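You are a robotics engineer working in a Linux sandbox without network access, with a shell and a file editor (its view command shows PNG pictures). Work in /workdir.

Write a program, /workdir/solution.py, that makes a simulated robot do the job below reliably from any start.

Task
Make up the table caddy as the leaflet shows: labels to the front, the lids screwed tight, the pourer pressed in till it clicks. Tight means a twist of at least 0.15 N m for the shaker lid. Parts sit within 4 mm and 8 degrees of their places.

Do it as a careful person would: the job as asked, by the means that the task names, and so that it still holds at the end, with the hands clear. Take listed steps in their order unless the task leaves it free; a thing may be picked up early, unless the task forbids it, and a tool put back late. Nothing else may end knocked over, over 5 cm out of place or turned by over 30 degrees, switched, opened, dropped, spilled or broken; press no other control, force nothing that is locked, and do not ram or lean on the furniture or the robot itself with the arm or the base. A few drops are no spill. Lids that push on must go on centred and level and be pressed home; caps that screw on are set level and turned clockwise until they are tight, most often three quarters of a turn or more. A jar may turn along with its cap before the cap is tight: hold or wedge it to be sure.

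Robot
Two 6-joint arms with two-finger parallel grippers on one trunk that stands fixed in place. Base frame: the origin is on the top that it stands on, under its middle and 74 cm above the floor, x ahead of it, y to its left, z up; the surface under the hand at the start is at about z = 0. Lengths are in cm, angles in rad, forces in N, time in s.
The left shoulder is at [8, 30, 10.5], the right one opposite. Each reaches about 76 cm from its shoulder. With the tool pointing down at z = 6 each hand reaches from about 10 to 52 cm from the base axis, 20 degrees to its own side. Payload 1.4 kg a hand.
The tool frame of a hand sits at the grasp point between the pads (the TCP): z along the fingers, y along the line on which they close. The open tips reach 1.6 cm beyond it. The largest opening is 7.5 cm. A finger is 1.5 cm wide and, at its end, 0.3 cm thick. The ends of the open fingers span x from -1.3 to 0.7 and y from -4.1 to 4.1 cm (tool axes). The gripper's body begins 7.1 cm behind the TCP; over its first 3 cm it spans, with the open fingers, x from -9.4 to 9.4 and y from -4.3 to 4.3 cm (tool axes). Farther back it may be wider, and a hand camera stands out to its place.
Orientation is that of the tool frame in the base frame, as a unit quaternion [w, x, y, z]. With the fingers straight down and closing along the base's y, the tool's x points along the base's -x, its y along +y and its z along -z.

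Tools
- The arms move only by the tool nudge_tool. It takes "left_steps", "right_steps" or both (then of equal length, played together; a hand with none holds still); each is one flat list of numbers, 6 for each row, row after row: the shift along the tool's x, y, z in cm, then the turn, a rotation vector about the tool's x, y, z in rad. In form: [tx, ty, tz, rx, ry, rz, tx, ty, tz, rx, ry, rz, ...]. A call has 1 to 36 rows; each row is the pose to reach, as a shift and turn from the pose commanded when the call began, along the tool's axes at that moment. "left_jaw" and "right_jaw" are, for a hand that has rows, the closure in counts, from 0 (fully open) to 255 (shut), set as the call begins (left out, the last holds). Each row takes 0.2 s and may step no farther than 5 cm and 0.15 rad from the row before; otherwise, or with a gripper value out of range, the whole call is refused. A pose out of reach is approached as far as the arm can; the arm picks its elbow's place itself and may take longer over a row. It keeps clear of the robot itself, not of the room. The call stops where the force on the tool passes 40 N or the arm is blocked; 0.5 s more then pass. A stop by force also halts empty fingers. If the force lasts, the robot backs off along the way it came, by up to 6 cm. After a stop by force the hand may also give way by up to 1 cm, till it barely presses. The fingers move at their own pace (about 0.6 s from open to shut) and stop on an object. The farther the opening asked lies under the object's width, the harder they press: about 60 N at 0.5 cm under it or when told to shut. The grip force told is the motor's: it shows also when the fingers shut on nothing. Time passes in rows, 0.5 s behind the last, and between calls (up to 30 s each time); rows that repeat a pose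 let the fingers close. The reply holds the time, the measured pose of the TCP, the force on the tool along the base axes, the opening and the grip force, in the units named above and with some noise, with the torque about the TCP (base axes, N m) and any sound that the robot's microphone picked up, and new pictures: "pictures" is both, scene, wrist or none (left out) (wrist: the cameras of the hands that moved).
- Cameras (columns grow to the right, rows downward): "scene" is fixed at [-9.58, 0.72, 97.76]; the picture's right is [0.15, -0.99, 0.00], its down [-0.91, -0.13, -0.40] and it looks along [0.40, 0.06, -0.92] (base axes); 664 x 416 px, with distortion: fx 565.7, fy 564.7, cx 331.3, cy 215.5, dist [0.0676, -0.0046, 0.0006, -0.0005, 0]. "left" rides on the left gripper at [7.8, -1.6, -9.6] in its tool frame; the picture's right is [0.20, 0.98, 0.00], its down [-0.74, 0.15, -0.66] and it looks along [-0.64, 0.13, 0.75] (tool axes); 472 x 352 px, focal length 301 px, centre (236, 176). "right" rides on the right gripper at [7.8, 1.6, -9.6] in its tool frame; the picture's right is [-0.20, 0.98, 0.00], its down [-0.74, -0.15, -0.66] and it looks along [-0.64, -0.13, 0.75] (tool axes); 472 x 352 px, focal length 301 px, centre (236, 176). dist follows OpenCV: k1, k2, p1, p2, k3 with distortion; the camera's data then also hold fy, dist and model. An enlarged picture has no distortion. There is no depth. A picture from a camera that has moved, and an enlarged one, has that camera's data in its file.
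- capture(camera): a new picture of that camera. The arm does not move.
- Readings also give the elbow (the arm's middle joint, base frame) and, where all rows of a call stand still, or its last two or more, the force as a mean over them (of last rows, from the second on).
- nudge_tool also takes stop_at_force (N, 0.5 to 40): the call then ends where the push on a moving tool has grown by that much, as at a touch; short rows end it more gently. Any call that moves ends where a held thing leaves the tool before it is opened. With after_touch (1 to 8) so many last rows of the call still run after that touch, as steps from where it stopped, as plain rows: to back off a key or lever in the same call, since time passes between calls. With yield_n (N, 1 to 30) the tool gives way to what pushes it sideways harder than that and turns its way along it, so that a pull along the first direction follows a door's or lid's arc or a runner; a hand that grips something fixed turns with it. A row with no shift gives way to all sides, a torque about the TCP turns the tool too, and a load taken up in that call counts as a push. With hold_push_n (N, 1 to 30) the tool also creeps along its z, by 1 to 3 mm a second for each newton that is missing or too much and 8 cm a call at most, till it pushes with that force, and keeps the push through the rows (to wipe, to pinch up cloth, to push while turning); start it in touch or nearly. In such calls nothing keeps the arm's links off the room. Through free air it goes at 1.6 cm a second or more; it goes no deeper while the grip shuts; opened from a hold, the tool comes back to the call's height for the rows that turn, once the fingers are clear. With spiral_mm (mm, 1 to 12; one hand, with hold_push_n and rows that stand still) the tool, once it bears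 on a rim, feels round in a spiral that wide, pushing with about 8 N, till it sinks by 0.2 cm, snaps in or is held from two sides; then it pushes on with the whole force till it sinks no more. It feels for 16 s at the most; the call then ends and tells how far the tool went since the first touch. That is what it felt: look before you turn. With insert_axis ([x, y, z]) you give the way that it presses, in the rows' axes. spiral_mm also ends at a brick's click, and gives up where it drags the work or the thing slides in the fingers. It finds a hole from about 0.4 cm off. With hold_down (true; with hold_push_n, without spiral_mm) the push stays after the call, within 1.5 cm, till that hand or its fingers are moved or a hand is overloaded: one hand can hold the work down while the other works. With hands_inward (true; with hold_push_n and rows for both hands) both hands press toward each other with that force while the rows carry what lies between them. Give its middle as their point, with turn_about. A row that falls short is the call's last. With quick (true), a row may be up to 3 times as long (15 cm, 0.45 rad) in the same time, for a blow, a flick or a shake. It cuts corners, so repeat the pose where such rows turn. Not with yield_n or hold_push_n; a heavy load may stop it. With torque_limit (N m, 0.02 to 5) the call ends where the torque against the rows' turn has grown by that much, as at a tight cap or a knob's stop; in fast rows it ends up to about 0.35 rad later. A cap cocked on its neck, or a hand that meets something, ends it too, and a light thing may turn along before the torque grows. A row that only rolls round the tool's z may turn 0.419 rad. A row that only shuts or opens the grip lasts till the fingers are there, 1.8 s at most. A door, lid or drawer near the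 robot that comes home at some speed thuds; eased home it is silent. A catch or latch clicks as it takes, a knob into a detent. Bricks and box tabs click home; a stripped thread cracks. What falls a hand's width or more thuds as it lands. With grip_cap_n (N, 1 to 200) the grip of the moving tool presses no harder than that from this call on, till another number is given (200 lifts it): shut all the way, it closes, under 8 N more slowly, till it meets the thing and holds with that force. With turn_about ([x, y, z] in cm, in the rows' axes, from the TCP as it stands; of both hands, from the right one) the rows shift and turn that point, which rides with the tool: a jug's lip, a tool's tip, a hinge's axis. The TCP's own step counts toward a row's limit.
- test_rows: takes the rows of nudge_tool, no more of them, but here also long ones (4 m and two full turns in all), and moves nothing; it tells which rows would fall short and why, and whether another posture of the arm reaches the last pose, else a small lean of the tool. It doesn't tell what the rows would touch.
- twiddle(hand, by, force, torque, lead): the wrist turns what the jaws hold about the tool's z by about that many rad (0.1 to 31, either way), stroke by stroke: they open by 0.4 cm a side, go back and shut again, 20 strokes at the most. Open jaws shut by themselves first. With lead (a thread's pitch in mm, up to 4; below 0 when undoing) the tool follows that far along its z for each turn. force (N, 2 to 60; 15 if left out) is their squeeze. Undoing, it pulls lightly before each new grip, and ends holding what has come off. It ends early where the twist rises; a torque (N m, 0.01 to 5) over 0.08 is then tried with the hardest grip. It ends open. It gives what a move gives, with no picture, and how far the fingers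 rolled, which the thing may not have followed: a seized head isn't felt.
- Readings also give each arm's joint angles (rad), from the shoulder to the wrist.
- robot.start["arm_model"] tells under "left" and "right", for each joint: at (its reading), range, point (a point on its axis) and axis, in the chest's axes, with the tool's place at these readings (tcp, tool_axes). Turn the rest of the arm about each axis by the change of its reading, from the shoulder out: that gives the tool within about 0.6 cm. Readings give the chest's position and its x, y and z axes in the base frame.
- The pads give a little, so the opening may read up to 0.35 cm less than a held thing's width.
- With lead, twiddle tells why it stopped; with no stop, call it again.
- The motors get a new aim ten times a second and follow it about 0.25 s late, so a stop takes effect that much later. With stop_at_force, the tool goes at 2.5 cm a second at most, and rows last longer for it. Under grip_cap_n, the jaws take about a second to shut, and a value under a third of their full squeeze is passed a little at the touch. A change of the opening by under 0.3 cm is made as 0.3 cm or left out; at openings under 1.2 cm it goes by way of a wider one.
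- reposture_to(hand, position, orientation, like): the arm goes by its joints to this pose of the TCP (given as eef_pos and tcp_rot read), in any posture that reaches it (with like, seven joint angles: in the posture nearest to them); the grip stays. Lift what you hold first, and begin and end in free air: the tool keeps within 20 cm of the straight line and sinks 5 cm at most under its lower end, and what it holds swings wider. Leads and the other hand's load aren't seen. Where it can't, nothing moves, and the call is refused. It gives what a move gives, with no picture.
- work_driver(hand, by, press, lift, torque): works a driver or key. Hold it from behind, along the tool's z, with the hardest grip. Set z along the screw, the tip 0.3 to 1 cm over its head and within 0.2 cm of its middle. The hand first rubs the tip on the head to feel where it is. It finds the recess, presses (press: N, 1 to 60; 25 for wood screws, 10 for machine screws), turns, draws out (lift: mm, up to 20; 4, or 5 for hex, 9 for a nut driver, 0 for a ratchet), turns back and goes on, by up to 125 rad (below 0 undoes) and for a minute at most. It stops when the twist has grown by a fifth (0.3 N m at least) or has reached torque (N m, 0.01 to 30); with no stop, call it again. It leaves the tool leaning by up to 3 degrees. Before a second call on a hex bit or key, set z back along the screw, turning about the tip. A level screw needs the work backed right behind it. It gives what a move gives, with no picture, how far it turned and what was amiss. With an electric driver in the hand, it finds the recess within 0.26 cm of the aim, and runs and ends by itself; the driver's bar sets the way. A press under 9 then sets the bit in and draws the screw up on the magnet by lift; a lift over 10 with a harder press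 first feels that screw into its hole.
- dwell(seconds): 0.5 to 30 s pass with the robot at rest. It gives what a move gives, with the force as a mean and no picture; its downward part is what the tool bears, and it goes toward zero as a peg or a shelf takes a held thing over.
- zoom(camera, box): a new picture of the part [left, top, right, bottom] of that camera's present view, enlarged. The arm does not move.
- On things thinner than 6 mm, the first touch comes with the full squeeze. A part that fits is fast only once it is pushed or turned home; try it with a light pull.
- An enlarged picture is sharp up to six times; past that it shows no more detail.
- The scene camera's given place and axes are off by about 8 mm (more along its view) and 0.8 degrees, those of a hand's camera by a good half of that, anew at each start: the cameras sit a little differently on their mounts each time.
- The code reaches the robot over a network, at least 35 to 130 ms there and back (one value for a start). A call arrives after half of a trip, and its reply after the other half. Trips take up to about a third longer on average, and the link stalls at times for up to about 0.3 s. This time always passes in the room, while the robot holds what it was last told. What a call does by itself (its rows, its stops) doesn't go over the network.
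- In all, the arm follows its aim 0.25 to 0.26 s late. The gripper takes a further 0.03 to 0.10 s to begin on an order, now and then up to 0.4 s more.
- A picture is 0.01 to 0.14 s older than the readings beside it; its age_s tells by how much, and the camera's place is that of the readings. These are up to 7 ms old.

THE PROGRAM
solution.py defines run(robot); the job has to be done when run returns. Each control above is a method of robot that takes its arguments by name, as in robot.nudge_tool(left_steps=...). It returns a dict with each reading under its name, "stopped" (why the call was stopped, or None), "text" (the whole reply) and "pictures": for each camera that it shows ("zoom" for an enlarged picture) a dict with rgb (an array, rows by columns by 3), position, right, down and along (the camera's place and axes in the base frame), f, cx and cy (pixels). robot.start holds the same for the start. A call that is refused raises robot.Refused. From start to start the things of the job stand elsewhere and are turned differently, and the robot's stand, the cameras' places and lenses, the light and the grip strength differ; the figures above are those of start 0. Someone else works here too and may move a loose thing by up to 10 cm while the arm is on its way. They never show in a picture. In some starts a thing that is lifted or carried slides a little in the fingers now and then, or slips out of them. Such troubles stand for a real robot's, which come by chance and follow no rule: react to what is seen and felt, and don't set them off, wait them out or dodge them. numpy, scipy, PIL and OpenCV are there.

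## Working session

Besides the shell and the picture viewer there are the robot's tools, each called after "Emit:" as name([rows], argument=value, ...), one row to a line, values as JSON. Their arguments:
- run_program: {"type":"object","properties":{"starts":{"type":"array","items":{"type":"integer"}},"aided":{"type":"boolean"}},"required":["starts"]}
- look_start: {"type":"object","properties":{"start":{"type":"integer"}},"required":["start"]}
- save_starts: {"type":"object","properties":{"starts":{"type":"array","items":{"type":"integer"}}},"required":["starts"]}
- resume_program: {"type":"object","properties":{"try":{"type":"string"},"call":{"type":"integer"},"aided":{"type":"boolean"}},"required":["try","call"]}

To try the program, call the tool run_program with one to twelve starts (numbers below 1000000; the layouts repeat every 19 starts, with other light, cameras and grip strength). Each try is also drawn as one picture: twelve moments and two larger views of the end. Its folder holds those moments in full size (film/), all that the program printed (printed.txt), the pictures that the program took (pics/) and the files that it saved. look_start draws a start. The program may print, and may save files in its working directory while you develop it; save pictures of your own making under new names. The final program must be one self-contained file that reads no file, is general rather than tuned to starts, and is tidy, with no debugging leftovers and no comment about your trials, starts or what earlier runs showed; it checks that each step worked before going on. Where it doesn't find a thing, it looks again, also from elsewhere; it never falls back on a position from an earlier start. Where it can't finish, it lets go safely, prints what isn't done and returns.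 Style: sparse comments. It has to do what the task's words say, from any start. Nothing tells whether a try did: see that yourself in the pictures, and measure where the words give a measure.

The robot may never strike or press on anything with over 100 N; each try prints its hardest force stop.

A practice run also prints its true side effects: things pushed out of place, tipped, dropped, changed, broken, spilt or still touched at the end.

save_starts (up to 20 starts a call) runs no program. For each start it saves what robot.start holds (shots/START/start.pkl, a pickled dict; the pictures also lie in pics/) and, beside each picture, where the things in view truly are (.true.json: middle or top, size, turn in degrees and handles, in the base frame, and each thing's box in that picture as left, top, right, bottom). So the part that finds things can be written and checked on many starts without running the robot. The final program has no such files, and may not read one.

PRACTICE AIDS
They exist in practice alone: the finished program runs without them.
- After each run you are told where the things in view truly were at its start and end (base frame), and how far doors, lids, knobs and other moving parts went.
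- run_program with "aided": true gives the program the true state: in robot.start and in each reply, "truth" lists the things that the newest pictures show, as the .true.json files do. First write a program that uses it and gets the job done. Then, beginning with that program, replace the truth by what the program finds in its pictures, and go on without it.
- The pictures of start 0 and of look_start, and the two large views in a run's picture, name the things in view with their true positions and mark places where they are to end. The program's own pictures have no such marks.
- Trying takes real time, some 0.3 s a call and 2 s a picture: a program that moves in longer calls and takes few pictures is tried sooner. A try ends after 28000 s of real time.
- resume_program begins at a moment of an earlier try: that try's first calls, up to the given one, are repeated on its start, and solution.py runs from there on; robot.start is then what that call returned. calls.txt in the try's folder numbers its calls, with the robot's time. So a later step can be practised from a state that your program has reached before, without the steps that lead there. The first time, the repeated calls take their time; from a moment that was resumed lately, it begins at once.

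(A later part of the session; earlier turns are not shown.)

```bash
cd /workdir && cat src/h_bench.py src/i_plan.py
```

```text
from g_sight import *  # BUILD


# ---------------------------------------------------------------- getting to know the table

PARTS = [("oil", CRUET), ("oregano", SHAKER), ("chilli", SHAKER), ("cheese", SHAKER), ("lid", LID), ("lid", LID),
         ("lid", LID), ("sign", SIGN), ("pourer", POURER)]


class Bench:
    """The two arms and what they have found out."""

    def __init__(self, robot):
        self.robot, self.room = robot, Room()
        self.arms = [Arm(robot, side, self.room) for side in SIDES]
        self.arms[0].other, self.arms[1].other = self.arms[::-1]
        self.caddy = self.calibration = None
        self.shots = []

    def use(self, arm):
        if not arm.other.held:
            arm.other.park()
        return arm

    def wake(self):
        self.room.things, self.shots = [], []
        self.room.unknown = [slab((14, -75, 0), (70, 75, 16)),
                             slab((0, -75, 0), (20, 75, 32), T=shift((43, 0, 0)) @ spin(1, np.pi / 6))]
        for arm in self.arms:
            arm.errors, arm.margin = ERROR_MEAN.copy(), 2.5
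            arm.rise()
            arm.jaws(0)
        for arm in self.arms:
            arm.park()
        self.search_caddy()
        for arm in self.arms:
            self.study_caddy(self.use(arm), 5)
            arm.tint = usual_tone([shot for shot in self.shots if shot.arm is arm])
            self.survey(arm, 4)
        self.take_stock()
        self.room.unknown = []
        for arm in self.arms[::-1]:
            self.study_caddy(self.use(arm), 4)
            arm.margin = 1.3

    def search_caddy(self):
        for y, arm in itertools.product((0, 12, -12), self.arms):
            points = grid((27, 43), y + np.arange(-24, 25, 6), (3,))
            eyes, seen = self.use(arm).sights(points)
            arm.take_stance(3 * seen.mean(1) + unit(eyes - points.mean(0))[:, 2])
            fit = find_caddy(arm.look())
            if fit.support > 0.68 and fit.amount > 200:
                self.caddy = self.room.add(Thing("caddy", CADDY, fit.T))
                self.calibration = Calibration(self.arms, self.caddy)
                self.calibration.add(self.sight_caddy(arm)[0], fit)
                self.calibration.update()
                x, y = self.caddy.T[:2, 3]
                return self.room.fence(x + 36, y + 63, y - 76)
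        raise Trouble("the caddy is not to be seen")

    def sight_caddy(self, arm):
        shot = screen_off(arm.look(), [thing for thing in self.room.things if thing is not self.caddy])
        self.shots.append(shot)
        return shot, lock_on_caddy(shot, self.caddy.T, 0.16 if self.calibration.good(arm) < 3 else 0.04)

    def study_caddy(self, arm, count):
        """Looks at the caddy from postures unlike those so far."""
        points = apply(self.caddy.T, grid((-5, 5), (-14, -5, 5, 14), (3,)))
        tried, goal = [q for q, *_ in self.calibration.sightings[arm]], self.calibration.good(arm) + count
        for _ in range(2 * count):
            eyes, seen = arm.sights(points)
            far = norm(eyes - points.mean(0), axis=1)
            novelty = np.min([norm((arm.postures - q) * (1.5, 1, 1, 1.5, 1.5, 0.6), axis=1) for q in tried or [arm.q]], 0)
            i = arm.take_stance(novelty - 0.03 * far - 10 * np.maximum(0.75 - seen.mean(1), 0) - (far > 42)
                                - ((eyes[:, 2] - 3) / far < 0.5))
            tried.append(arm.postures[i])
            if self.calibration.add(*self.sight_caddy(arm)):
                self.calibration.update()
            if self.calibration.good(arm) >= goal:
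                return
        raise Trouble(f"the {arm.side} arm could not be calibrated")

    # ------------------------------------------------------------ the parts

    def survey(self, arm, count, points=None):
        """Looks over an arm's side of the table, or the given points, from where they have been seen least."""
        if points is None:
            points = grid(np.arange(16, 62, 5), self.caddy.T[1, 3] + arm.sign * np.arange(8, 56, 5), [3])
        self.use(arm).jaws(0)
        for _ in range(count):
            eyes, seen = arm.sights(points)
            cover = sum((shot.open_at(shot.project(points)) & (norm(points - shot.eye, axis=1) < 50)
                         for shot in self.shots), np.zeros(len(points)))
            worth = (seen * ramp(norm(eyes[:, None] - points, axis=2), 70, 35)) @ 0.45 ** cover / (0.45 ** cover).sum()
            novelty = np.min([norm(eyes - shot.eye, axis=1) for shot in self.shots[-4:]] or [eyes[:, 0]], 0)
            arm.take_stance(4 * worth + 0.03 * np.minimum(novelty, 15))
            self.shots.append(arm.look())

    def take_stock(self):
        for shot in self.shots:
            shot.T = shot.arm.tool(shot.q, shot.way) @ shot.arm.mount()
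        x, y = self.caddy.T[:2, 3]
        places = grid(np.arange(x + 16, x + 36), np.arange(y - 30, y + 30), np.arange(-2, 3) * 0.05)
        self.room.add(Thing("leaflet", LEAFLET, find_large(LEAFLET, self.shots, places, 4)[0].T))
        boards = []
        for sign in (1, -1):
            places = grid(np.arange(x - 7, x + 7, 0.7), y + sign * np.arange(21, 36, 0.7), np.arange(-4, 5) * 0.05)
            boards.append(self.room.add(Thing("board", BOARD, find_large(BOARD, self.shots, places, 3)[0].T)))
        grey = min(boards, key=lambda board: votes("bright", self.shots, apply(board.T, grid((-9, 0, 9), (-5, 5), [1])), 2).mean())
        self.room.add(Thing("cup", CUP, grey.T @ shift(CUP_ON_BOARD)))
        for name, kind in PARTS:
            thing = Thing(name, kind, np.eye(4))
            self.seek(thing, (11, y - 52, x + 24, y + 52))
            self.room.add(thing)
            if kind is SIGN and thing.T[2, 2] > 0.9:
                thing.faced = True
                self.room.add(Thing("rest", REST, thing.T @ shift((0, 0, -0.5))))

    def seek(self, thing, area):
        """Finds a thing in the latest pictures, and takes more where they don't show it."""
        for _ in range(3):
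            fits = search(thing, [screen_off(shot, self.room.things) for shot in self.shots], area, self.room)
            say("   seek", thing.name, *("%.2f %.2f %.0f %.2f %s" % (merit(fit), fit.support, fit.amount, fit.colour, fit.T[:3, 3].round()) for fit in fits[:2]))  # DEBUG
            for fit in fits[:2]:
                thing.T, thing.faced = fit.T, False
                if merit(fit) > SURE or (merit(fit) > 0.5 and self.measure(thing)):
                    return
            area = self.room.area
            for arm in self.arms:
                self.survey(arm, 2)
        raise Trouble(f"the {thing.name} is not to be found")

    def close_up(self, thing, earlier, unread=(), also=None):
        """A near picture of a thing, from a new side; unread are outward normals of faces that are still to be seen."""
        points = apply(thing.T, block(thing.kind.corners.min(0) - 0.5, thing.kind.corners.max(0) + 0.5))
        merits = {}
        for arm in [arm for arm in self.arms if not arm.held]:
            eyes, seen = arm.sights(np.r_[points, (points + thing.middle) / 2])
            far, way = norm(eyes - thing.middle, axis=1), unit(eyes - thing.middle)
            novelty = np.min([norm(way - unit(shot.eye - thing.middle), axis=1) for shot in earlier] or [far], 0)
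            merits[arm] = (4 * seen.mean(1) - 0.04 * np.abs(far - 20) + 1.5 * np.minimum(novelty, 0.9)
                           - 2 * np.abs(way[:, 2] - 0.7) + sum(ramp(way @ n, 0.33, 0.5) for n in unread))
        arm = max(merits, key=lambda arm: np.sort(merits[arm])[-20] + 0.02 * arm.sign * thing.middle[1])
        others = screen_off(arm.lens, self.room.things)

        def in_sight(i):
            others.T = arm.cameras[1][i]
            return 4 * others.clear((points + thing.middle) / 2 + 0.3 * UP, thing).mean()

        self.use(arm).take_stance(merits[arm], in_sight)
        more = also.corners if also else 2 * thing.heart - points if abs(thing.T[2, 2]) < 0.3 else points
        return screen_off(arm.look(np.r_[points, more]), self.room.things)

    def measure(self, thing, label=False):
        """Looks at a thing from two sides or more, if need be till its label's side is known; tells if it is there."""
        shots, unread = [], ()
        for _ in range(6):
            shots.append(self.close_up(thing, shots, unread))
            fit = make_out(thing, shots, self.room)
            say("   measure", thing.name, len(shots), "%.2f %.2f %.0f %.2f" % (merit(fit), fit.support, fit.amount, fit.colour), shot=shots[-1], fits=[(thing, fit.T)])  # DEBUG
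            if fit.colour < 0.3 or merit(fit) < min(0.36 + 0.08 * len(shots), LIKELY):
                return False
            thing.move_to(fit.T)
            if label and not thing.faced:
                unread = self.read_label(thing, fit, shots)
            if len(shots) > 1 and merit(fit) > LIKELY + 0.05 and (thing.faced or not len(unread)):
                break
        return True

    def inspect(self, thing):
        for _ in range(3):
            if self.measure(thing, thing.name in PRINT):
                return
            self.relocate(thing)
        raise Trouble(f"the {thing.name} cannot be made out")

    def read_label(self, thing, fit, shots):
        """Turns a jar's frame to its label, if that can be told; gives the sides that may still be looked at."""
        marks = read_sides(thing, [thing.alike(T) for T in fit.views], shots)
        say("   marks", marks)  # DEBUG
        blank = marks < 0.58
        if np.nan_to_num(marks).max() > 0.68 or (blank.sum() == 3 and len(shots) > 2):
            thing.T, thing.faced = thing.T @ spin(2, np.pi / 2 * np.nan_to_num(marks, nan=0.6).argmax()), True
        normals = -(thing.T[:3, :3] @ rot(2, np.arange(4) * np.pi / 2))[:, :, 0]
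        return normals[(~blank | blank.all()) & (normals[:, 2] > -0.5)]

    def relocate(self, thing):
        """Looks round for a thing that is not where it was, keeping above wherever it may be."""
        self.shots, (x, y, _) = [], thing.middle
        for arm in self.arms:
            arm.rise()
        self.room.unknown = [slab((x - 14, y - 14, 0), (x + 14, y + 14, thing.kind.height + 1))]
        self.survey(self.arms[int(y < 0)], 3, grid(x + np.arange(-12, 13, 4), y + np.arange(-12, 13, 4), [3]))
        self.seek(thing, np.clip((x - 15, y - 15, x + 15, y + 15), self.room.area[:2] * 2, self.room.area[2:] * 2))
        self.room.unknown = []

    def check_caddy(self):
        """Looks where the caddy stands now; what is in it goes along."""
        points = apply(self.caddy.T, grid((-7, 7), (-19, -6, 6, 19), (3,)))
        arm = self.use(self.arms[int(points[:, 1].mean() < 0)])
        for _ in range(3):
            eyes, seen = arm.sights(points)
            way = unit(eyes - points.mean(0))
            arm.take_stance(3 * seen.mean(1) + way[:, 2] - 0.5 * way[:, 0] + arm.random.random(len(eyes)))
            shot = screen_off(arm.look(), [thing for thing in self.room.things if thing is not self.caddy])
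            fit = lock_on_caddy(shot, self.caddy.T, 0.04)
            fit = fit if fit.support > 0.7 else find_caddy(shot)
            say("  caddy at %.2f %.0f" % (fit.support, fit.amount), fit.T[:3, 3] - self.caddy.T[:3, 3], shot=shot, fits=[(self.caddy, fit.T)])  # DEBUG
            if fit.support > 0.62 and fit.amount > 120:
                move = pose(rot(2, np.arctan2(fit.T[1, 0], fit.T[0, 0])), fit.T[:3, 3] * (1, 1, 0)) @ inv(self.caddy.T)
                for thing in [thing for thing in self.room.things if self.in_caddy(thing)]:
                    thing.T = move @ thing.T
                return
        raise Trouble("the caddy is not to be seen")

    def in_caddy(self, thing):
        return (np.abs(apply(inv(self.caddy.T), thing.middle)[:2]) < CADDY.solids[0].half[:2]).all()
from h_bench import *  # BUILD


# ---------------------------------------------------------------- choosing holds

DOWN = pose(np.diag([-1.0, 1.0, -1.0]))
SPARE, LIFT, REGRASP = 1.6, 3.8, 6.0


def raised(T, height):
    return shift(np.multiply.outer(height, UP)) @ T


def backed(T, distance):
    return T @ shift(-np.multiply.outer(distance, UP))


class Holds:
    """The ways to take a kind of thing: tool poses G in its frame, and for each the width, drawback and standoff.

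    A family is (width, drawback, turns about the thing's axis, tilts from above, heights on the axis, depths short of it).
    """

    def __init__(self, kind, *families):
        rows = np.concatenate([grid([width], [drawback], *rest) for width, drawback, *rest in families])
        width, drawback, turn, tilt, height, depth = rows.T
        G = backed(pose(rot(2, np.radians(turn)) @ rot(1, np.radians(tilt)), np.outer(height, UP)) @ DOWN, depth)
        backs, gaps = np.arange(0, 8.1, 0.5), np.zeros((17, len(G)))
        solids = [Solid(raised(s.T, 50), s.half, s.corner) for s in kind.solids]
        for w in np.unique(width):
            hand = hand_spheres(1, min(w + SPARE, FULL_OPENING))
            for i, back in enumerate(backs):
                gaps[i, width == w] = clearance(apply(raised(backed(G[width == w], back), 50), hand[:, :3]), hand[:, 3], solids)
        keep = (gaps.min(0) > 0.2) & (gaps[-1] > 1.3)
        self.G, self.width, self.tilt, self.usual = G[keep], width[keep], tilt[keep], drawback[keep] < 2
        self.drawback = (drawback + 0.6 * depth + np.minimum(np.abs(tilt), 45) / 45)[keep]
        self.standoff = np.maximum(backs[(gaps > 1.3).argmax(0)], 2.5)[keep]


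def jar_holds(kind, heights):
    tilts = range(-120, 121, 15)
    return Holds(kind, (4.6, 0, range(0, 360, 90), tilts, heights, (0, 0.8)),
                 (5.9, 4, range(45, 360, 90), tilts, heights, (0, 0.8)))


ROUND = range(0, 360, 15)
HOLDS = {
    SHAKER: jar_holds(SHAKER, (3.2, 4.6)),
    CRUET: jar_holds(CRUET, (4.4, 6.0, 7.3)),
    LID: Holds(LID, (4.4, 0, ROUND, range(-180, 180, 15), [0.95], [1.13])),
    POURER: Holds(POURER, (2.5, 0, ROUND, range(-30, 31, 15), [2.1], [1.15]),
                  (2.5, 0, ROUND, [s * t for s in (-1, 1) for t in range(45, 106, 15)], [2.3], [1.1]),
                  (0.66, 2, ROUND, (-105, -90, -75, -60, 60, 75, 90, 105), (4.4, 5.2), [1.0]),
                  (1.7, 2, ROUND, (-105, -90, -75, 75, 90, 105), [0.0], [1.1])),
    SIGN: Holds(SIGN, (0.48, 0, (90, 270), range(-105, 106, 15), (10.2, 11.7), [0]),
                (5.56, 1.9, (0, 180), range(-105, 106, 15), [11.5], (0, 1.45))),
}


def awkwardness(arm, thing, poses, lift, among=True):
    """For each pose of a thing and each hold on it, how hard it is for the arm to come and go; inf if it can't."""
    holds = HOLDS[thing.kind]
    tools = poses[:, None] @ holds.G
    cost = np.full(tools.shape[:2], np.inf)
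    for width in np.unique(holds.width):
        opening = min(width + SPARE, FULL_OPENING)
        hand = hand_spheres(arm.sign, opening)[::2]
        p, g = np.nonzero(among & (holds.width == width) & (tools[..., 2, 2] < 0.2))
        above = (tools[p, g, 2, :3] @ hand[:, :3].T - hand[:, 3]).min(1, initial=9) + tools[p, g, 2, 3] > 0
        p, g = p[above], g[above]
        T, back = tools[p, g], holds.standoff[g]
        stages = np.stack([T, backed(T, back / 2), backed(T, back), raised(T, lift)])
        near = (arm.leeway(backward(inv(arm.base(arm.errors)) @ stages) - arm.errors[3:9]) > 0).all(0)
        if near.any():
            Q, p, g = arm.solve(stages[:, near]), p[near], g[near]
            leeway = arm.leeway(Q).min(0)
            gap = arm.gaps(np.nan_to_num(Q).reshape(-1, 6), opening, (thing,), alone=True).reshape(4, -1).min(0)
            hard = 3 * ramp(leeway, 0.25, 0.02) ** 2 + 3 * ramp(gap, 1.3, 0.1) ** 2 + holds.drawback[g]
            cost[p, g] = np.where((leeway > 0.02) & (gap > 0.12), hard, np.inf)
    return cost


def on_floor(kind, T, floor):
    return raised(T, floor - apply(T, kind.corners)[..., 2].min(-1))


def resting_places(thing, room):
    """Poses on the free table where a thing may be set down: the usual way up, or lying as it is."""
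    kind, y = thing.kind, room["caddy"].T[1, 3]
    solids = room.solids((thing,))
    spots = grid(np.arange(15, 34), y + np.arange(-22, 23), [0.4])
    gap = np.min([s.distance(apply(inv(s.T), spots)) for s in solids], 0)
    spots = spots[distinct(spots, np.minimum(gap, 8) + 0.01 * spots[:, 0], 5, 6)] * (1, 1, 0)
    ways = [next(R for R, lift in kind.rests if not lift)]
    level = kind.seated(on_floor(kind, thing.T, 0), [0])
    if level is not None and abs(level[2, 2]) < 0.1 and kind is not SIGN:
        on_edge = kind.sides == 4 and np.abs(level[2, :2]).min() > 0.5
        ways += list(level[:3, :3] @ rot(2, np.radians([0, -45, 45] if on_edge else [0])))
    R = (rot(2, np.radians(np.arange(0, 360, 20)))[:, None] @ ways).reshape(-1, 3, 3)
    poses = on_floor(kind, pose(R, spots[:, None] - R @ kind.middle).reshape(-1, 4, 4), 0)
    spheres = thing.spheres()
    P = apply(poses, spheres[:, :3])
    return poses[np.min([s.distance(apply(inv(s.T), P)).min(1) for s in solids], 0) > 1.5]


@dataclass
class Goal:
    """Where a thing is to end, how high above that it is brought, and what each hold costs an arm there besides."""
    T: np.ndarray
    hover: float
    extra: object = lambda arm: 0.0


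@dataclass
class Leg:
    """One carry: the thing, as the jaws will hold it, is taken from start to end."""
    arm: Arm
    hold: int
    start: np.ndarray
    end: np.ndarray
    final: bool
    cost: float


def plan(arms, thing, goal, whim):
    """The first leg of the easiest way to a goal; without one, to an upright stand. whim shuffles the choice."""
    kind, holds = thing.kind, HOLDS[thing.kind]
    rolls = np.radians([0, -12, 12, -24, 24] if kind.sides == 4 and abs(thing.T[2, 2]) < 0.3 else [0])
    starts = on_floor(kind, thing.T @ spin(2, rolls), thing.corners[:, 2].min())
    take = np.array([awkwardness(arm, thing, starts, LIFT) + 8 * np.abs(rolls)[:, None] for arm in arms])
    take += whim * arms[0].random.random(take.shape)
    finals, finish = np.zeros((0, 4, 4)), np.zeros((2, 0, len(holds.G)))
    if goal:
        finals = goal.T @ kind.symmetries[:1 if thing.faced else None:15 if kind.round else 1]
        finish = np.array([awkwardness(arm, thing, finals, goal.hover) + goal.extra(arm) for arm in arms])
    ends, put, direct = finals, finish, finish.min(1, initial=np.inf)
    total = take.min(1) + direct
    for among in (holds.usual | np.isfinite(take).any((0, 1)), True):
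        if total.min() < (np.inf if among is True else take.min() + min(direct.min(), 99) + REGRASP):
            break
        places = resting_places(thing, arms[0].room)
        rest = np.array([awkwardness(arm, thing, places, LIFT, among) for arm in arms])
        to_go = np.where((places[:, 2, 2] > 0.9) & (goal is None), 0, np.inf)
        for _ in range(3):
            onward = np.minimum(direct, (rest + to_go[:, None] + REGRASP).min(1, initial=np.inf))
            to_go = np.minimum(to_go, (rest + onward[:, None]).min((0, 2)))
        ends, put = np.r_[finals, places], np.concatenate([finish, rest + to_go[:, None] + REGRASP], 1)
        total = take.min(1) + put.min(1, initial=np.inf)
    if np.isinf(total.min()):
        raise Trouble(f"no arm can bring the {thing.name} to its place")
    a, g = np.unravel_index(total.argmin(), total.shape)
    end = put[a, :, g].argmin()
    return Leg(arms[a], g, starts[take[a, :, g].argmin()], ends[end], end < len(finals), total.min())
```

```bash
cd /workdir && cat src/g_sight.py src/d_room.py dev/harness.py
```

```text
from f_calib import *  # BUILD


# ---------------------------------------------------------------- finding things

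SURE, LIKELY = 0.76, 0.6


def ramp(x, zero, one):
    return np.clip((x - zero) / (one - zero), 0, 1)


def raw_tones(shot):
    """Greenness (which warm or cool light leaves alone), warmth and brightness, as logarithms."""
    L = np.log(shot.smooth + 4)
    return np.dstack([L @ np.float32([-0.6, 1, -0.4]), L[..., 0] - L[..., 2], L.mean(2)])


def usual_tone(shots):
    return np.median(np.concatenate([raw_tones(shot)[shot.covered == 0][::7] for shot in shots]), 0)


def pixels_per_cm(shot):
    return shot.f * max(-shot.T[2, 2], 0.5) / max(shot.eye[2] - 2, 8)


def cue(shot, name):
    """How much each pixel looks like the named thing, from 0 to 1."""
    if name not in shot.cache:
        green, warm, bright = np.moveaxis(raw_tones(shot) - np.r_[shot.arm.tint[:2], usual_tone([shot])[2]], 2, 0)
        plain = ramp(np.abs(green), 0.06, 0.035) * ramp(warm, 0.02, -0.08)
        if name == "cheese":
            like = ramp(green, 0.04, 0.08) * ramp(green, 0.21, 0.16) * ramp(warm, -0.05, 0.05) * ramp(warm, 0.75, 0.55)
        elif name == "chilli":
            like = ramp(green, -0.1, -0.2)
        elif name == "oregano":
            like = ramp(green, 0.07, 0.15) * ramp(warm - green, 0.1, -0.02)
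        elif name == "oil":
            like = ramp(green, 0.08, 0.2) * ramp(warm - 2 * green, -0.1, 0.05)
        elif name == "lid":
            disc = cv2.getStructuringElement(cv2.MORPH_ELLIPSE, (2 * int(0.22 * pixels_per_cm(shot)) + 3,) * 2)
            dots = ramp(cv2.morphologyEx(bright, cv2.MORPH_BLACKHAT, disc), 0.05, 0.2) * plain
            like = ramp(cv2.GaussianBlur(dots, (0, 0), 0.3 * pixels_per_cm(shot)), 0.04, 0.2)
        elif name == "bright":
            like = ramp(bright, -0.3, 0.5)
        else:
            like = plain * ramp(bright, -0.25, -0.55)
        shot.cache[name] = like.astype(np.float16)
    return shot.cache[name]


def votes(name, shots, points, size):
    """How much the shots agree that a blob of the named look lies at each point."""
    total, count = np.zeros(len(points)), np.zeros(len(points))
    for shot in shots:
        open_, sigma = (shot.covered == 0).astype(np.float32), 0.5 * size * pixels_per_cm(shot)
        Q = apply(inv(shot.T), points)
        uv = shot.pixels(Q)
        inside = shot.open_at(uv) & (Q[:, 2] > 3)
        total += inside * shot.at(cv2.GaussianBlur(cue(shot, name) * open_, (0, 0), sigma), uv)
        count += inside * shot.at(cv2.GaussianBlur(open_, (0, 0), sigma), uv)
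    return total / (count + 0.7)


def colour_scores(name, kind, poses, shot):
    """For many poses at once: how much of the thing's coloured part shows its colour, and how much is in view."""
    M = inv(shot.T) @ poses
    Q, normals = apply(M, kind.skin[:, :3]), kind.skin[:, 3:] @ np.swapaxes(M[:, :3, :3], 1, 2)
    uv = shot.pixels(Q)
    area = np.maximum(-(unit(Q) * normals).sum(-1), 0) * shot.open_at(uv) * (Q[..., 2] > 3)
    return (area * shot.at(cue(shot, name), uv)).sum(1), area.sum(1)


def appraise(name, kind, poses, shots):
    """Evidence for each of many like poses, from colour and from rough edges."""
    edges = np.sum([edge_scores(kind.shape, poses, shot, max(1, round(0.2 * pixels_per_cm(shot))), 80)
                    for shot in shots], 0)
    colour = np.sum([colour_scores(name, kind, poses, shot) for shot in shots], 0)
    return 2 * edges[0] / (edges[1] + 20) + colour[0] / (colour[1] + 2)


def in_view(shots, p):
    return [shot for shot in shots if apply(inv(shot.T), p)[2] > 3 and shot.open_at(shot.project(p))]


def spread(thing, T, frame, *sigmas):
    """Information that holds a thing at T, given how far it may shift and turn along the axes of a frame."""
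    A = adjoint(inv(frame) @ T)
    return A.T @ stiffness(*sigmas) @ A + np.diag([0] * 5 + [1e5 * thing.kind.round])


def on_table(thing, T, slide, lift, tilt, turn):
    return spread(thing, T, shift(apply(T, thing.kind.heart)), slide, slide, lift, tilt, tilt, turn)


def coloured(thing, fit, shots):
    views = fit.views or [fit.T] * len(shots)
    score, amount = np.sum([colour_scores(thing.name, thing.kind, T[None], shot) for T, shot in zip(views, shots)], 0)[:, 0]
    fit.colour = score / (amount + 1)
    return fit


def merit(fit):
    return fit.score / (fit.amount + 15) + 0.25 * fit.colour


def track(thing, T, shot, prior):
    """The best fit near T to one close picture. It is tried from several sides, as glass shows each edge twice."""
    shape, scale = thing.kind.shape, shot.f / norm(shot.eye - apply(T, thing.kind.middle))
    draws = np.random.default_rng(0).normal(size=(1500, 6)) * np.linspace(0, 1.3, 1500)[:, None] ** 0.5
    poses = T @ twist(draws @ np.linalg.inv(np.linalg.cholesky(prior)))
    score, amount = edge_scores(shape, poses, shot, max(1, round(0.08 * scale)))
    marks = shot.project(apply(poses, shape.P[::len(shape.P) // 4])).reshape(len(poses), -1)
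    starts = poses[[0] + distinct(marks, score / (amount + 15), 0.4 * scale, 7)]
    widths = np.geomspace(max(0.14 * scale, 2), max(0.04 * scale, 1), 4)

    def worth(fit):
        away = untwist(inv(T) @ fit.T)
        return fit.score / (fit.amount + 15) - 0.004 * away @ prior @ away

    best = max((fit_edges(shape, start, [shot], prior, widths, anchor=T, owner=thing) for start in starts), key=worth)
    return fit_edges(shape, best.T, [shot], prior, widths[[2, 3, 3]], anchor=T, owner=thing)


def fuse(thing, T, shots, floors=()):
    """Joins the fits to several close pictures, each of whose cameras may be a little off."""
    fits = [track(thing, T, shot, on_table(thing, T, 0.4, 0.3, 0.06, 0.1)) for shot in shots]
    doubt = np.linalg.inv(on_table(thing, T, 0.2, 0.2, 0.01, 0.01))
    weights = [fit.support ** 2 * np.linalg.inv(np.linalg.inv(fit.info + np.eye(6)) + doubt) for fit in fits]
    pull = sum(weight @ untwist(inv(T) @ fit.T) for weight, fit in zip(weights, fits))
    T = T @ twist(np.linalg.solve(sum(weights) + 1e-3 * np.eye(6), pull))
    level = thing.kind.seated(T, floors) if floors else None
    score, amount = np.sum([(fit.score, fit.amount) for fit in fits], 0)
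    return coloured(thing, Fit(T if level is None else level, score, amount, views=[fit.T for fit in fits]), shots)


def refit(thing, T, shots, room):
    """Fits a loose thing to all the shots at once, and seats it level if it nearly is."""
    shape, widths = thing.kind.shape, (6, 4, 3, 2, 1.4, 1)
    fit = fit_edges(shape, T, shots, on_table(thing, T, 1, 0.25, 0.1, 0.3), widths, 0.12, owner=thing)
    T = thing.kind.seated(fit.T, room.floors(apply(fit.T, thing.kind.middle)))
    if T is not None:
        seated = fit_edges(shape, T, shots, on_table(thing, T, 1, 0.08, 0.001, 0.3), widths, 0.12, owner=thing)
        fit = seated if seated.support > fit.support - 0.03 else fit
    return coloured(thing, fit, shots)


def examine(thing, spot, shots, room):
    """The best fits among all the ways in which the thing may rest with its coloured part near a spot."""
    kind, steps, starts, scores = thing.kind, np.arange(-2, 3) * 0.6, [], []
    for R, lift in kind.rests:
        floors = [0.0] if 0.1 < R[2, 2] < 0.99 else room.floors(spot + R @ (kind.middle - kind.heart))
        offsets = grid(steps, steps, np.array(floors) + lift - (kind.corners @ R[2]).min())
        poses = pose(R, offsets + (spot - R @ kind.heart) * (1, 1, 0))
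        score = appraise(thing.name, kind, poses, shots)
        starts.append(poses[score.argmax()])
        scores.append(score.max())
    starts = np.array(starts)
    picked = set(np.argsort(scores)[-2:]) | set(distinct(starts[:, :3, 2], scores, 0.25, 5))
    return sorted((refit(thing, starts[i], shots, room) for i in picked), key=merit, reverse=True)


def neck_support(thing, fit, shots):
    """How clearly a jar's neck shows where the fit puts it: this tells the two ends of a lying jar apart."""
    fixed = stiffness(0.01, 0.01, 0.01, 0.001, 0.001, 0.001)
    necks = [fit_edges(thing.kind.neck, T, [shot], fixed, [max(1, 0.04 * shot.f / norm(shot.eye - T[:3, 3]))], owner=thing)
             for T, shot in zip(fit.views, shots)]
    return (3 + sum(neck.score for neck in necks)) / (10 + sum(neck.amount for neck in necks))


def make_out(thing, shots, room):
    """The best fit to close pictures of a thing that is about where it was thought to be."""
    kind, fits = thing.kind, examine(thing, thing.heart, shots, room)
    starts = [fits[i].T for i in distinct(np.array([f.T[:3, 2] for f in fits]), [merit(f) for f in fits], 0.15, 2)]
    if abs(starts[0][2, 2]) < 0.3:
        heart = apply(starts[0], kind.heart)
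        starts.append(shift(heart) @ spin(2, np.pi) @ shift(-heart) @ starts[0])
    fits = [fuse(thing, T, shots, room.floors(apply(T, kind.middle))) for T in starts + [thing.T]]
    return max(fits, key=lambda fit: merit(fit) + (0.4 * neck_support(thing, fit, shots) if thing.name in PRINT else 0))


def search(thing, shots, area, room):
    """Fits at the likeliest free places within an area (x0, y0, x1, y1), the best first."""
    kind, fits = thing.kind, []
    heights = np.unique([np.round((kind.heart - kind.corners) @ R[2] + lift + 0.4).max() for R, lift in kind.rests])
    points = grid(np.arange(area[0], area[2], 0.7), np.arange(area[1], area[3], 0.7), heights)
    points = points[room.gap(points, thing) > 0.9]
    vote = votes(thing.name, shots, points, kind.blob) - 0.6 * votes(thing.name, shots, points, 3.5 * kind.blob)
    for i in distinct(points, vote, 3.5, 4 if thing.name in PRINT else 10):
        nearest = sorted(in_view(shots, points[i]), key=lambda shot: norm(shot.eye - points[i]) / shot.f)
        if vote[i] > max(0.06, 0.4 * vote.max()) and nearest and all(merit(fit) < SURE for fit in fits):
            fit = examine(thing, points[i], nearest[:5], room)[0]
            if room.gap(apply(fit.T, kind.heart[None]), thing) > 0.5:
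                fits.append(fit)
    return sorted(fits, key=merit, reverse=True)


def word_match(thing, T, shot):
    """How well the front of a jar at T shows its word; None if that side is not in good view."""
    width, height, ink = PRINT[thing.name]
    ys, zs = np.arange(1.9, -1.91, -0.05), thing.kind.label + np.arange(1.1, -1.11, -0.05)
    P = apply(T, grid(zs, ys, [-2.33])[:, ::-1])
    uv, way = shot.project(P), shot.eye - P.mean(0)
    plain = shot.open_at(uv[::9]) & shot.clear(P[::9], thing)
    if -unit(way) @ T[:3, 0] < 0.3 or shot.f / norm(way) < 12 or plain.mean() < 0.9:
        return None
    canvas = cv2.putText(np.zeros((120, 600), np.uint8), thing.name.upper(), (20, 90), cv2.FONT_HERSHEY_SIMPLEX, 2.5, 255, 9)
    x, y, w, h = cv2.boundingRect(canvas)
    word = cv2.resize(np.float32(canvas[y:y + h, x:x + w]), (round(20 * width), round(20 * height)), interpolation=cv2.INTER_AREA)
    word = cv2.GaussianBlur(np.pad(word, ((4, 4), (1, 1))), (0, 0), 1.2)
    patch = ink * np.log(shot.sample(shot.smooth, uv.reshape(len(zs), len(ys), 2)).mean(2) + 10)
    patch, word = (cv2.GaussianBlur(a, (0, 0), 0.8) - cv2.GaussianBlur(a, (0, 0), 4) for a in (patch, word))
    return float(cv2.matchTemplate(patch, word, cv2.TM_CCOEFF_NORMED).max())


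def read_sides(thing, views, shots):
    """For each side of a jar, the best match with its word; NaN for a side not yet seen."""
    marks = [[word_match(thing, T @ turn, shot) for T, shot in zip(views, shots)] for turn in thing.kind.symmetries]
    return np.array([max((mark for mark in side if mark is not None), default=np.nan) for side in marks])


def find_large(kind, shots, places, count):
    """Fits of a large thing that stands on the table at one of the places (x, y, turn)."""
    poses = pose(rot(2, places[:, 2]), places * (1, 1, 0))
    score, amount = np.sum([edge_scores(kind.shape, poses, shot, 4, 90) for shot in shots], 0)
    fits = [fit_edges(kind.shape, poses[i], shots, stiffness(2, 2, 0.03, 0.002, 0.002, 0.1), (6, 4, 3, 2, 1.4, 1), 0.1)
            for i in distinct(places, score / (amount + 100), 3.0, count)]
    return sorted(fits, key=lambda fit: -fit.score / (fit.amount + 100))
from c_shapes import *  # BUILD


# ---------------------------------------------------------------- the room

@dataclass(eq=False)
class Thing:
    name: str
    kind: Kind
    T: np.ndarray
    faced: bool = False  # whether it is known which side its label is on

    @property
    def middle(self):
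        return apply(self.T, self.kind.middle)

    @property
    def heart(self):
        return apply(self.T, self.kind.heart)

    @property
    def corners(self):
        return apply(self.T, self.kind.corners)

    def move_to(self, T):
        """Takes on a measured pose, keeping track of its sides as long as it has hardly turned."""
        T = self.alike(T)
        self.T, self.faced = T, self.faced and apart(self.T, T)[1] < 0.5

    def alike(self, T):
        """Of the poses that look like T, the one nearest to its own."""
        poses = T @ self.kind.symmetries
        return poses[apart(self.T, poses)[1].argmin()]

    def solids(self):
        return [Solid(self.T @ s.T, s.half, s.corner) for s in self.kind.solids]

    def spheres(self):
        """Small spheres over its surface, in its own frame."""
        out = []
        for s in self.kind.solids:
            r = min(0.5, s.half.min())
            P = grid(*(np.linspace(r - h, h - r, int(1.3 * (h - r) + 1.99)) for h in s.half))
            d = s.distance(P)
            P[:, :2] -= unit(P[:, :2]) * np.maximum(d + r, 0)[:, None]
            out.append(np.c_[apply(s.T, P), np.full(len(P), r)][d > -r - 0.1])
        return np.concatenate(out)


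class Room:
    """What is known to stand on the table."""

    def __init__(self):
        self.things, self.unknown = [], []
        self.fence(74, 52, -58)

    def fence(self, back, left, right):
        """Sets what the arms keep away from: the robot itself and whatever lies beyond the work area."""
        self.area = (11, right + 3, back - 6, left - 3)
        self.fixtures = [slab((-40, -13, 0), (9, 13, 100)), slab((back, -200, 0), (200, 200, 100)),
                         slab((back - 44, left, 0), (200, 200, 100)), slab((-100, -200, 0), (200, right, 100))]
        self.fixtures += [slab((-4, y - 10, 0), (10, y + 10, 1)) for y in (-30, 30)]
        self.fixtures += [slab((-1, y - 7, 0), (13, y + 7, 17), 7) for y in (-30, 30)]

    def __getitem__(self, name):
        return next((thing for thing in self.things if thing.name == name), None)

    def add(self, thing):
        self.things.append(thing)
        return thing

    def solids(self, skip=()):
        return self.fixtures + self.unknown + [s for thing in self.things if thing not in skip for s in thing.solids()]

    def floors(self, p, reach=2.5):
        """Heights of what a thing near a point may stand on."""
        found, table = set(), True
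        for thing in self.things:
            if thing.kind in (BOARD, CADDY):
                outside = (np.abs(apply(inv(thing.T), p)[:2]) - thing.kind.solids[0].half[:2]).max()
                table &= outside > -reach
                if outside < reach / 3:
                    found.add(BOARD_TOP if thing.kind is BOARD else POCKET_FLOOR)
        return sorted(found | {0.0} if table else found)

    def gap(self, points, but=None):
        """Distances from points to the nearest fixture or thing, boards apart."""
        solids = [s for thing in self.things if thing is not but and thing.kind not in (BOARD, CUP) for s in thing.solids()]
        return np.min([s.distance(apply(inv(s.T), points)) for s in self.fixtures + solids], 0)


def clearance(P, radii, solids, most=4.0):
    """For each set of spheres P (sets, spheres, 3), the gap to the table and the solids, up to most."""
    gap = np.minimum((P[..., 2] - radii).min(1), most)
    lo, hi = (P - radii[:, None]).min(1), (P + radii[:, None]).max(1)
    for s in solids:
        span, centre = np.abs(s.T[:3, :3]) @ s.half, s.T[:3, 3]
        near = np.flatnonzero(np.maximum(lo - centre - span, centre - span - hi).max(1) < np.maximum(gap, -0.5))
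        if len(near):
            gap[near] = np.minimum(gap[near], (s.distance((P[near] - centre) @ s.T[:3, :3]) - radii).min(1))
    return gap
import pickle,time as _time,traceback,os
np.set_printoptions(precision=2,suppress=True,linewidth=200)
FULL={'cheese':'cheese shaker','chilli':'chilli shaker','oregano':'oregano shaker','oil':'oil cruet','lid':'shaker lid','pourer':'oil pourer','sign':'table number sign','rest':'sign rest','leaflet':'caddy leaflet','caddy':'table caddy','board':'parts board'}
KINDS=dict(PARTS,caddy=CADDY,leaflet=LEAFLET,board=BOARD,cup=CUP,rest=REST)
SHOTS=[]; LINES=[]; LOUD=globals().get('LOUD',1)
class Logged:
    def __init__(s,robot):
        s._r=robot; s.start=robot.start; s.Refused=robot.Refused; s.log=[('start',{},dict(robot.start))]; s.truth=[]; s._t(robot.start)
    def _t(s,r):
        new=[t for t in r.get('truth') or [] if 'size' in t]
        s.truth=[o for o in s.truth if not any(t['name']==o['name'] and ('lid' not in t['name'] or norm(np.subtract(t['centre'],o['centre']))<3) for t in new)]+new
    def __getattr__(s,n):
        def f(**k):
            r=getattr(s._r,n)(**k); s._t(r); s.log.append((n,k,{a:b for a,b in r.items() if a!='pictures'}))
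            odd=[l for l in r['text'].split('\n') if any(w in l.lower() for w in('sound','heard','click','thud','stopped','out of reach','crack'))]
            if odd: say('  !',' '.join(odd)[:200])
            return {a:b for a,b in r.items() if a!='truth'}
        return f
def versus(th):
    ts=[t for t in ROBOT.truth if th.name in FULL and t['name'].endswith(FULL[th.name])]
    tilt=np.degrees(np.arccos(np.clip(th.T[2,2],-1,1))); own='%s %s t%.0f y%.0f'%(th.name,th.middle.round(1),tilt,np.degrees(np.arctan2(th.T[1,0],th.T[0,0])))
    if not ts: return own
    t=min(ts,key=lambda t:norm(th.middle-t['centre'])); d=th.middle-t['centre']
    yaw=np.degrees(wrap(np.arctan2(th.T[1,0],th.T[0,0])-np.radians(t['yaw']+90),2*np.pi if th.faced else np.pi/2)) if t['tilt']<30 and not th.kind.round else 0
    bad=norm(d[:2] if th.name in('board','caddy') else d)>.4 or abs(tilt-t['tilt'])>4 or abs(yaw)>4
    return '%s%s d%s t%.0f/%d y%.0f%s'%('BAD ' if bad else '',th.name,d.round(2),tilt,t['tilt'],yaw,' faced' if th.faced else '')
def strip(s): return dict(rgb=s.rgb,f=s.f,cx=s.c[0]+.5,cy=s.c[1]+.5,T=s.T,covered=s.covered,side=s.arm.side,tint=getattr(s.arm,'tint',None))
def say(*a,arm=None,T=None,shot=None,fits=()):
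    a=list(a)
    if arm:
        r,h=arm.reply,arm.side; a+=['F',r[h+'_force'],'Mz',r[h+'_wrist_torque'][2],'op',r[h+'_opening']]
        if T is not None: a+=['err',arm.tool()[:3,3]-T[:3,3],'%.1f'%(57.3*apart(arm.tool(),T)[1])]
    if shot is not None:
        SHOTS.append((len(ROBOT.log)-1,a[0].strip(),strip(shot),[(t.name,T) for t,T in fits],list(ROBOT.truth))); a+=['#%d'%(len(SHOTS)-1)]
        if ROBOT.truth: a+=[versus(Thing(t.name,t.kind,T,t.faced)) for t,T in fits]
    line=' '.join(map(str,a)); LINES.append('%d %s'%(len(ROBOT.log)-1,line))
    if len(line)-len(line.lstrip())<=LOUD: print(LINES[-1])
def snap(b,tag):
    n=len(ROBOT.log)-1+globals().get('BASE',0)
    arms=[{k:getattr(a,k) for k in('errors','way','aim','seat','tint','margin','grip','clasp') if hasattr(a,k)}|dict(leg=a.leg and (a.leg.hold,a.leg.start,a.leg.end,a.leg.final,a.leg.cost),held=a.held and b.room.things.index(a.held),lens=dict(rgb=a.lens.rgb,f=a.lens.f,cx=a.lens.c[0]+.5,cy=a.lens.c[1]+.5)) for a in b.arms]
    pickle.dump(dict(n=n,arms=arms,things=[(t.name,t.T,t.faced) for t in b.room.things]),open(f'snap_{tag}.pkl','wb')); LINES.append(f'snap {tag} call {n}')
def restore(cls,robot,path):
    global BASE
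    D=pickle.load(open(path,'rb')); BASE=D['n']
    pics={h:dict(d['lens'],right=[1,0,0],down=[0,1,0],along=[0,0,1],position=[0,0,0]) for h,d in zip(SIDES,D['arms'])}
    robot.start=dict(robot.start,pictures=pics); b=cls(robot)
    for n,T,f in D['things']: b.room.add(Thing(n,KINDS[n],T,f))
    b.caddy=b.room['caddy']; x,y=b.caddy.T[:2,3]; b.room.fence(x+36,y+63,y-76)
    for a,d in zip(b.arms,D['arms']):
        for k,v in d.items():
            if k not in('lens','held'): setattr(a,k,v)
        a.leg=d.get('leg') and Leg(a,*d['leg']); a.postures=a.stances(); a.held=d['held'] and b.room.things[d['held']]
    return b
def blame(): return ' < '.join('%s:%d'%(f.name,f.lineno) for f in traceback.extract_tb(__import__('sys').exc_info()[2])[::-1][:5])
_run=run
_init=Job.__init__
def _i(s,r):
    global JOB
    JOB=s; _init(s,r)
Job.__init__=_i
def run(robot):
    global ROBOT
    ROBOT=R=Logged(robot); t=_time.process_time()
    try: _run(R)
    except Exception:
        print(' < '.join('%s:%d'%(f.name,f.lineno) for f in traceback.extract_tb(__import__('sys').exc_info()[2])[::-1]),traceback.format_exc().split('\n')[-2]); snap(JOB,'end')
    finally:
        print('calls',len(R.log),'cpu %.0f'%(_time.process_time()-t)); pickle.dump(R.log,open('log.pkl','wb')); pickle.dump(SHOTS,open('shots.pkl','wb')); open('lines.txt','w').write('\n'.join(LINES)+'\n')
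```

```bash
cd /workdir && cat dev/calls.py dev/tr.py dev/rep.py dev/ov.py dev/off.py dev/x5.py dev/loud0.py; python dev/calls.py 024_start21 515 535; python dev/tr.py 024_start21 cruet 490 630
```

```text
import sys; sys.path.insert(0,'/workdir/dev')
from common import *
from k_job import *
run=sys.argv[1]; L=pickle.load(open(f'runs/{run}/log.pkl','rb'))
for i in range(int(sys.argv[2]),int(sys.argv[3])):
    n,k,r=L[i]
    if n!='nudge_tool': print(i,n); continue
    h='left' if 'left_steps' in k else 'right'; st=np.array(k[h+'_steps']).reshape(-1,6)
    print(i,h,len(st),'dt %.1f'%(r['time_s']-L[i-1][2]['time_s']) if 'time_s' in L[i-1][2] else '',r[h+'_eef_pos'],np.round(r[h+'_joint angles'],2),r[h+'_force'],r['stopped'],[x for x in r if ' ' in x and 'joint' not in x and 'chest' not in x])
# tr.py RUN name from to : truth of a thing over calls
import pickle,sys
L=pickle.load(open(f'/workdir/runs/{sys.argv[1]}/log.pkl','rb')); last=None
for i,(n,k,r) in enumerate(L):
    if int(sys.argv[3])<=i<=int(sys.argv[4]):
        t=[(t['centre'],t['yaw'],t['tilt']) for t in r.get('truth') or [] if 'size' in t and sys.argv[2] in t['name']]
        if t and t!=last: print(i,t); last=t
# rep.py RUN.. : short report from lines.txt
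import sys,re,glob
for pat in sys.argv[1:]:
  for d in sorted(glob.glob(f'/workdir/runs/{pat}*')):
    L=[l for l in open(d+'/lines.txt').read().split('\n') if l and not l.startswith('snap')]; print('==',d.split('/')[-1]); out=[]
    for l in L:
        n,_,t=l.partition(' ')
        if t.startswith(' leg'):
            m=re.search(r'leg (BAD )?(\w+).*(left|right) tilt (\S+) w(\S+) cost (\S+) (.*)',t); out.append('%s %s%s %s%s w%s c%s%s'%(n,m[1] or '',m[2],m[3][0],m[4],m[5],m[6],'' if m[7]=='final' else ' via'))
        elif '<' in t or ' lag' in t or ('!' in t and 'torque' not in t and 'snap' not in t) or (re.match(r' \w',t) and 'BAD' in t): out.append('\n'+l[:170]+'\n')
    print(' | '.join(out).replace('\n | \n','\n'), '| overs',sum(' over ' in l for l in L),'seeks',sum(' seek ' in l for l in L),'measures',sum(' measure ' in l for l in L))
# ov.py RUN scale cols idx.. : overlays of said shots
from common import *
from h_bench import *
KINDS=dict(PARTS,caddy=CADDY,leaflet=LEAFLET,board=BOARD,cup=CUP,rest=REST)
S=pickle.load(open(f'runs/{sys.argv[1]}/shots.pkl','rb')); ims=[]
for k in sys.argv[4:]:
    n,tag,d,fits,_=S[int(k.rstrip('r'))]; s=Shot(d,d['T']); s.covered=d['covered']
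    im=draw(s,[] if k.endswith('r') else [(KINDS[n].shape,T) for n,T in fits],float(sys.argv[2])); cv2.putText(im,k+' '+tag[:20],(5,20),0,.6,(255,0,0),2); ims.append(im)
cv2.imwrite('v/a.png',mont(ims,int(sys.argv[3]),1))
# offline state: b=load(run,snap,call)
from common import *
from k_job import *
import builtins; builtins.say=lambda *a,**k:None; builtins.versus=lambda t:''
src=open('/workdir/dev/harness.py').read(); exec(src[:src.index('_run=run')].replace('def say','def _say'))
class R:
    Refused=RuntimeError
def load(run,snap,call=-1):
    r=R(); r.start=[x[2] for x in pickle.load(open(f'/workdir/runs/{run}/log.pkl','rb'))[:call+1 or None] if 'left_opening' in x[2]][-1]; return restore(Job,r,f'/workdir/runs/{snap}.pkl')
LOUD=1
def run(robot):
    b=restore(Job,robot,'/workdir/runs/018_start4/snap_oil.pkl')
    b.plug(b.room['oil'],b.room['pourer'],0); snap(b,'pourer')
    b.post(b.room['sign'],0)
    for a in b.arms: a.park()
LOUD=0
515 left 2 dt 1.1 [24.3, 9.07, 12.84] [ 0.84 -0.01  0.    1.8   1.2   1.35 -0.86] [0.3, 0.9, -0.1] None []
516 left 8 dt 2.3 [24.27, 7.66, 7.78] [ 0.87  0.04  0.    1.95  0.99  1.35 -0.83] [-0.6, -0.3, 0.7] None []
517 left 2 dt 1.1 [24.13, 7.73, 7.44] [ 0.88  0.04  0.    1.96  0.98  1.36 -0.82] [0.8, 0.5, 0.2] None []
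518 left 4 dt 1.6 [24.14, 7.73, 7.41] [ 0.88  0.04  0.    1.97  0.97  1.36 -0.82] [0.1, 0.0, 0.9] None ['left_mean force', 'right_mean force']
519 left 8 dt 2.8 [24.34, 7.69, 12.0] [ 0.87  0.01  0.    1.81  1.14  1.37 -0.82] [0.1, 0.5, -0.6] stopped in row 8 (left hand): the held thing left the tool; the commanded pose is now the measured one ['stopped in row 8 (left hand)']
520 left 9 dt 2.5 [24.26, 7.89, 24.49] [ 0.87  0.01  0.    1.31  1.53  1.37 -0.82] [-1.0, 1.0, -4.8] None []
521 left 4 dt 1.4 [24.25, 7.89, 24.5] [ 0.87  0.01  0.    1.31  1.53  1.37 -0.82] [0.6, 0.2, -4.0] None ['left_mean force', 'right_mean force']
522 left 35 dt 8.0 [27.33, 30.73, 11.86] [-0.9  -0.02  0.    2.47  1.25  0.56  1.25] [-4.0, -0.7, -2.0] None []
523 capture
524 left 7  [33.61, 22.16, 20.3] [-0.34  0.    0.    2.02  1.34  0.51  1.4 ] [-1.7, 9.2, 2.3] None []
525 capture
526 left 7  [27.97, 29.94, 12.65] [-0.86 -0.02  0.    2.48  1.25  0.48  1.29] [-0.8, 1.4, -2.4] None []
527 capture
528 left 15  [28.88, 27.34, 13.04] [-0.58 -0.01  0.    2.22  1.13  0.55  0.23] [-4.7, 0.5, -3.5] None []
529 zoom
530 left 10  [29.75, 18.7, 19.46] [ 0.18 -0.18  0.    1.76  1.32  1.39  1.1 ] [1.6, -0.1, -1.7] None []
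531 zoom
532 left 4  [29.75, 18.69, 19.47] [ 0.18 -0.18  0.    1.76  1.32  1.39  1.1 ] [0.4, -0.2, -2.4] None ['left_mean force', 'right_mean force']
533 left 10 dt 3.1 [34.36, 26.8, 18.02] [ 0.02 -0.08  0.    1.68  1.35  1.68  1.36] [-10.3, -14.4, 28.4] None []
534 left 2 dt 1.0 [34.5, 27.2, 18.1] [ 0.02 -0.08  0.    1.67  1.35  1.69  1.36] [-10.5, -12.7, 28.5] None ['left_mean force', 'right_mean force']
490 [([43.2, -17.0, 11.2], 156.0, 0)]
492 [([24.1, 7.1, 7.0], 170.0, 5)]
494 [([24.0, 7.0, 7.2], 170.0, 4)]
495 [([24.0, 7.0, 7.0], 170.0, 3)]
496 [([24.0, 6.9, 6.9], 170.0, 3)]
499 [([24.1, 7.1, 6.4], 170.0, 3)]
500 [([24.1, 7.0, 6.4], 170.0, 4)]
501 [([24.1, 7.1, 6.4], 170.0, 4)]
502 [([24.3, 7.4, 6.3], 171.0, 0)]
519 [([24.6, 6.5, 6.4], 177.0, 3)]
520 [([24.8, 6.1, 19.0], 178.0, 9)]
521 [([24.8, 6.1, 19.1], 178.0, 9)]
522 [([29.5, 25.8, 9.5], 40.0, 76)]
524 [([34.0, 17.8, 15.9], 23.0, 51)]
526 [([29.4, 25.3, 8.7], 49.0, 56)]
527 [([29.4, 25.3, 8.6], 49.0, 56)]
528 [([31.8, 24.3, 8.8], -4.0, 52)]
530 [([32.0, 19.1, 14.1], -24.0, 23)]
533 [([35.1, 26.6, 13.3], -2.0, 12)]
534 [([35.2, 26.8, 13.4], -1.0, 11)]
535 [([33.7, 38.1, 3.1], -56.0, 90)]
607 [([33.6, 38.2, 3.2], -57.0, 90)]
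608 [([33.7, 38.3, 3.2], -57.0, 90)]
609 [([33.7, 38.3, 3.1], -56.0, 90)]
626 [([33.6, 38.4, 3.2], -57.0, 90)]
627 [([33.6, 38.4, 3.2], -56.0, 90)]
628 [([33.6, 38.4, 3.1], -56.0, 90)]
```

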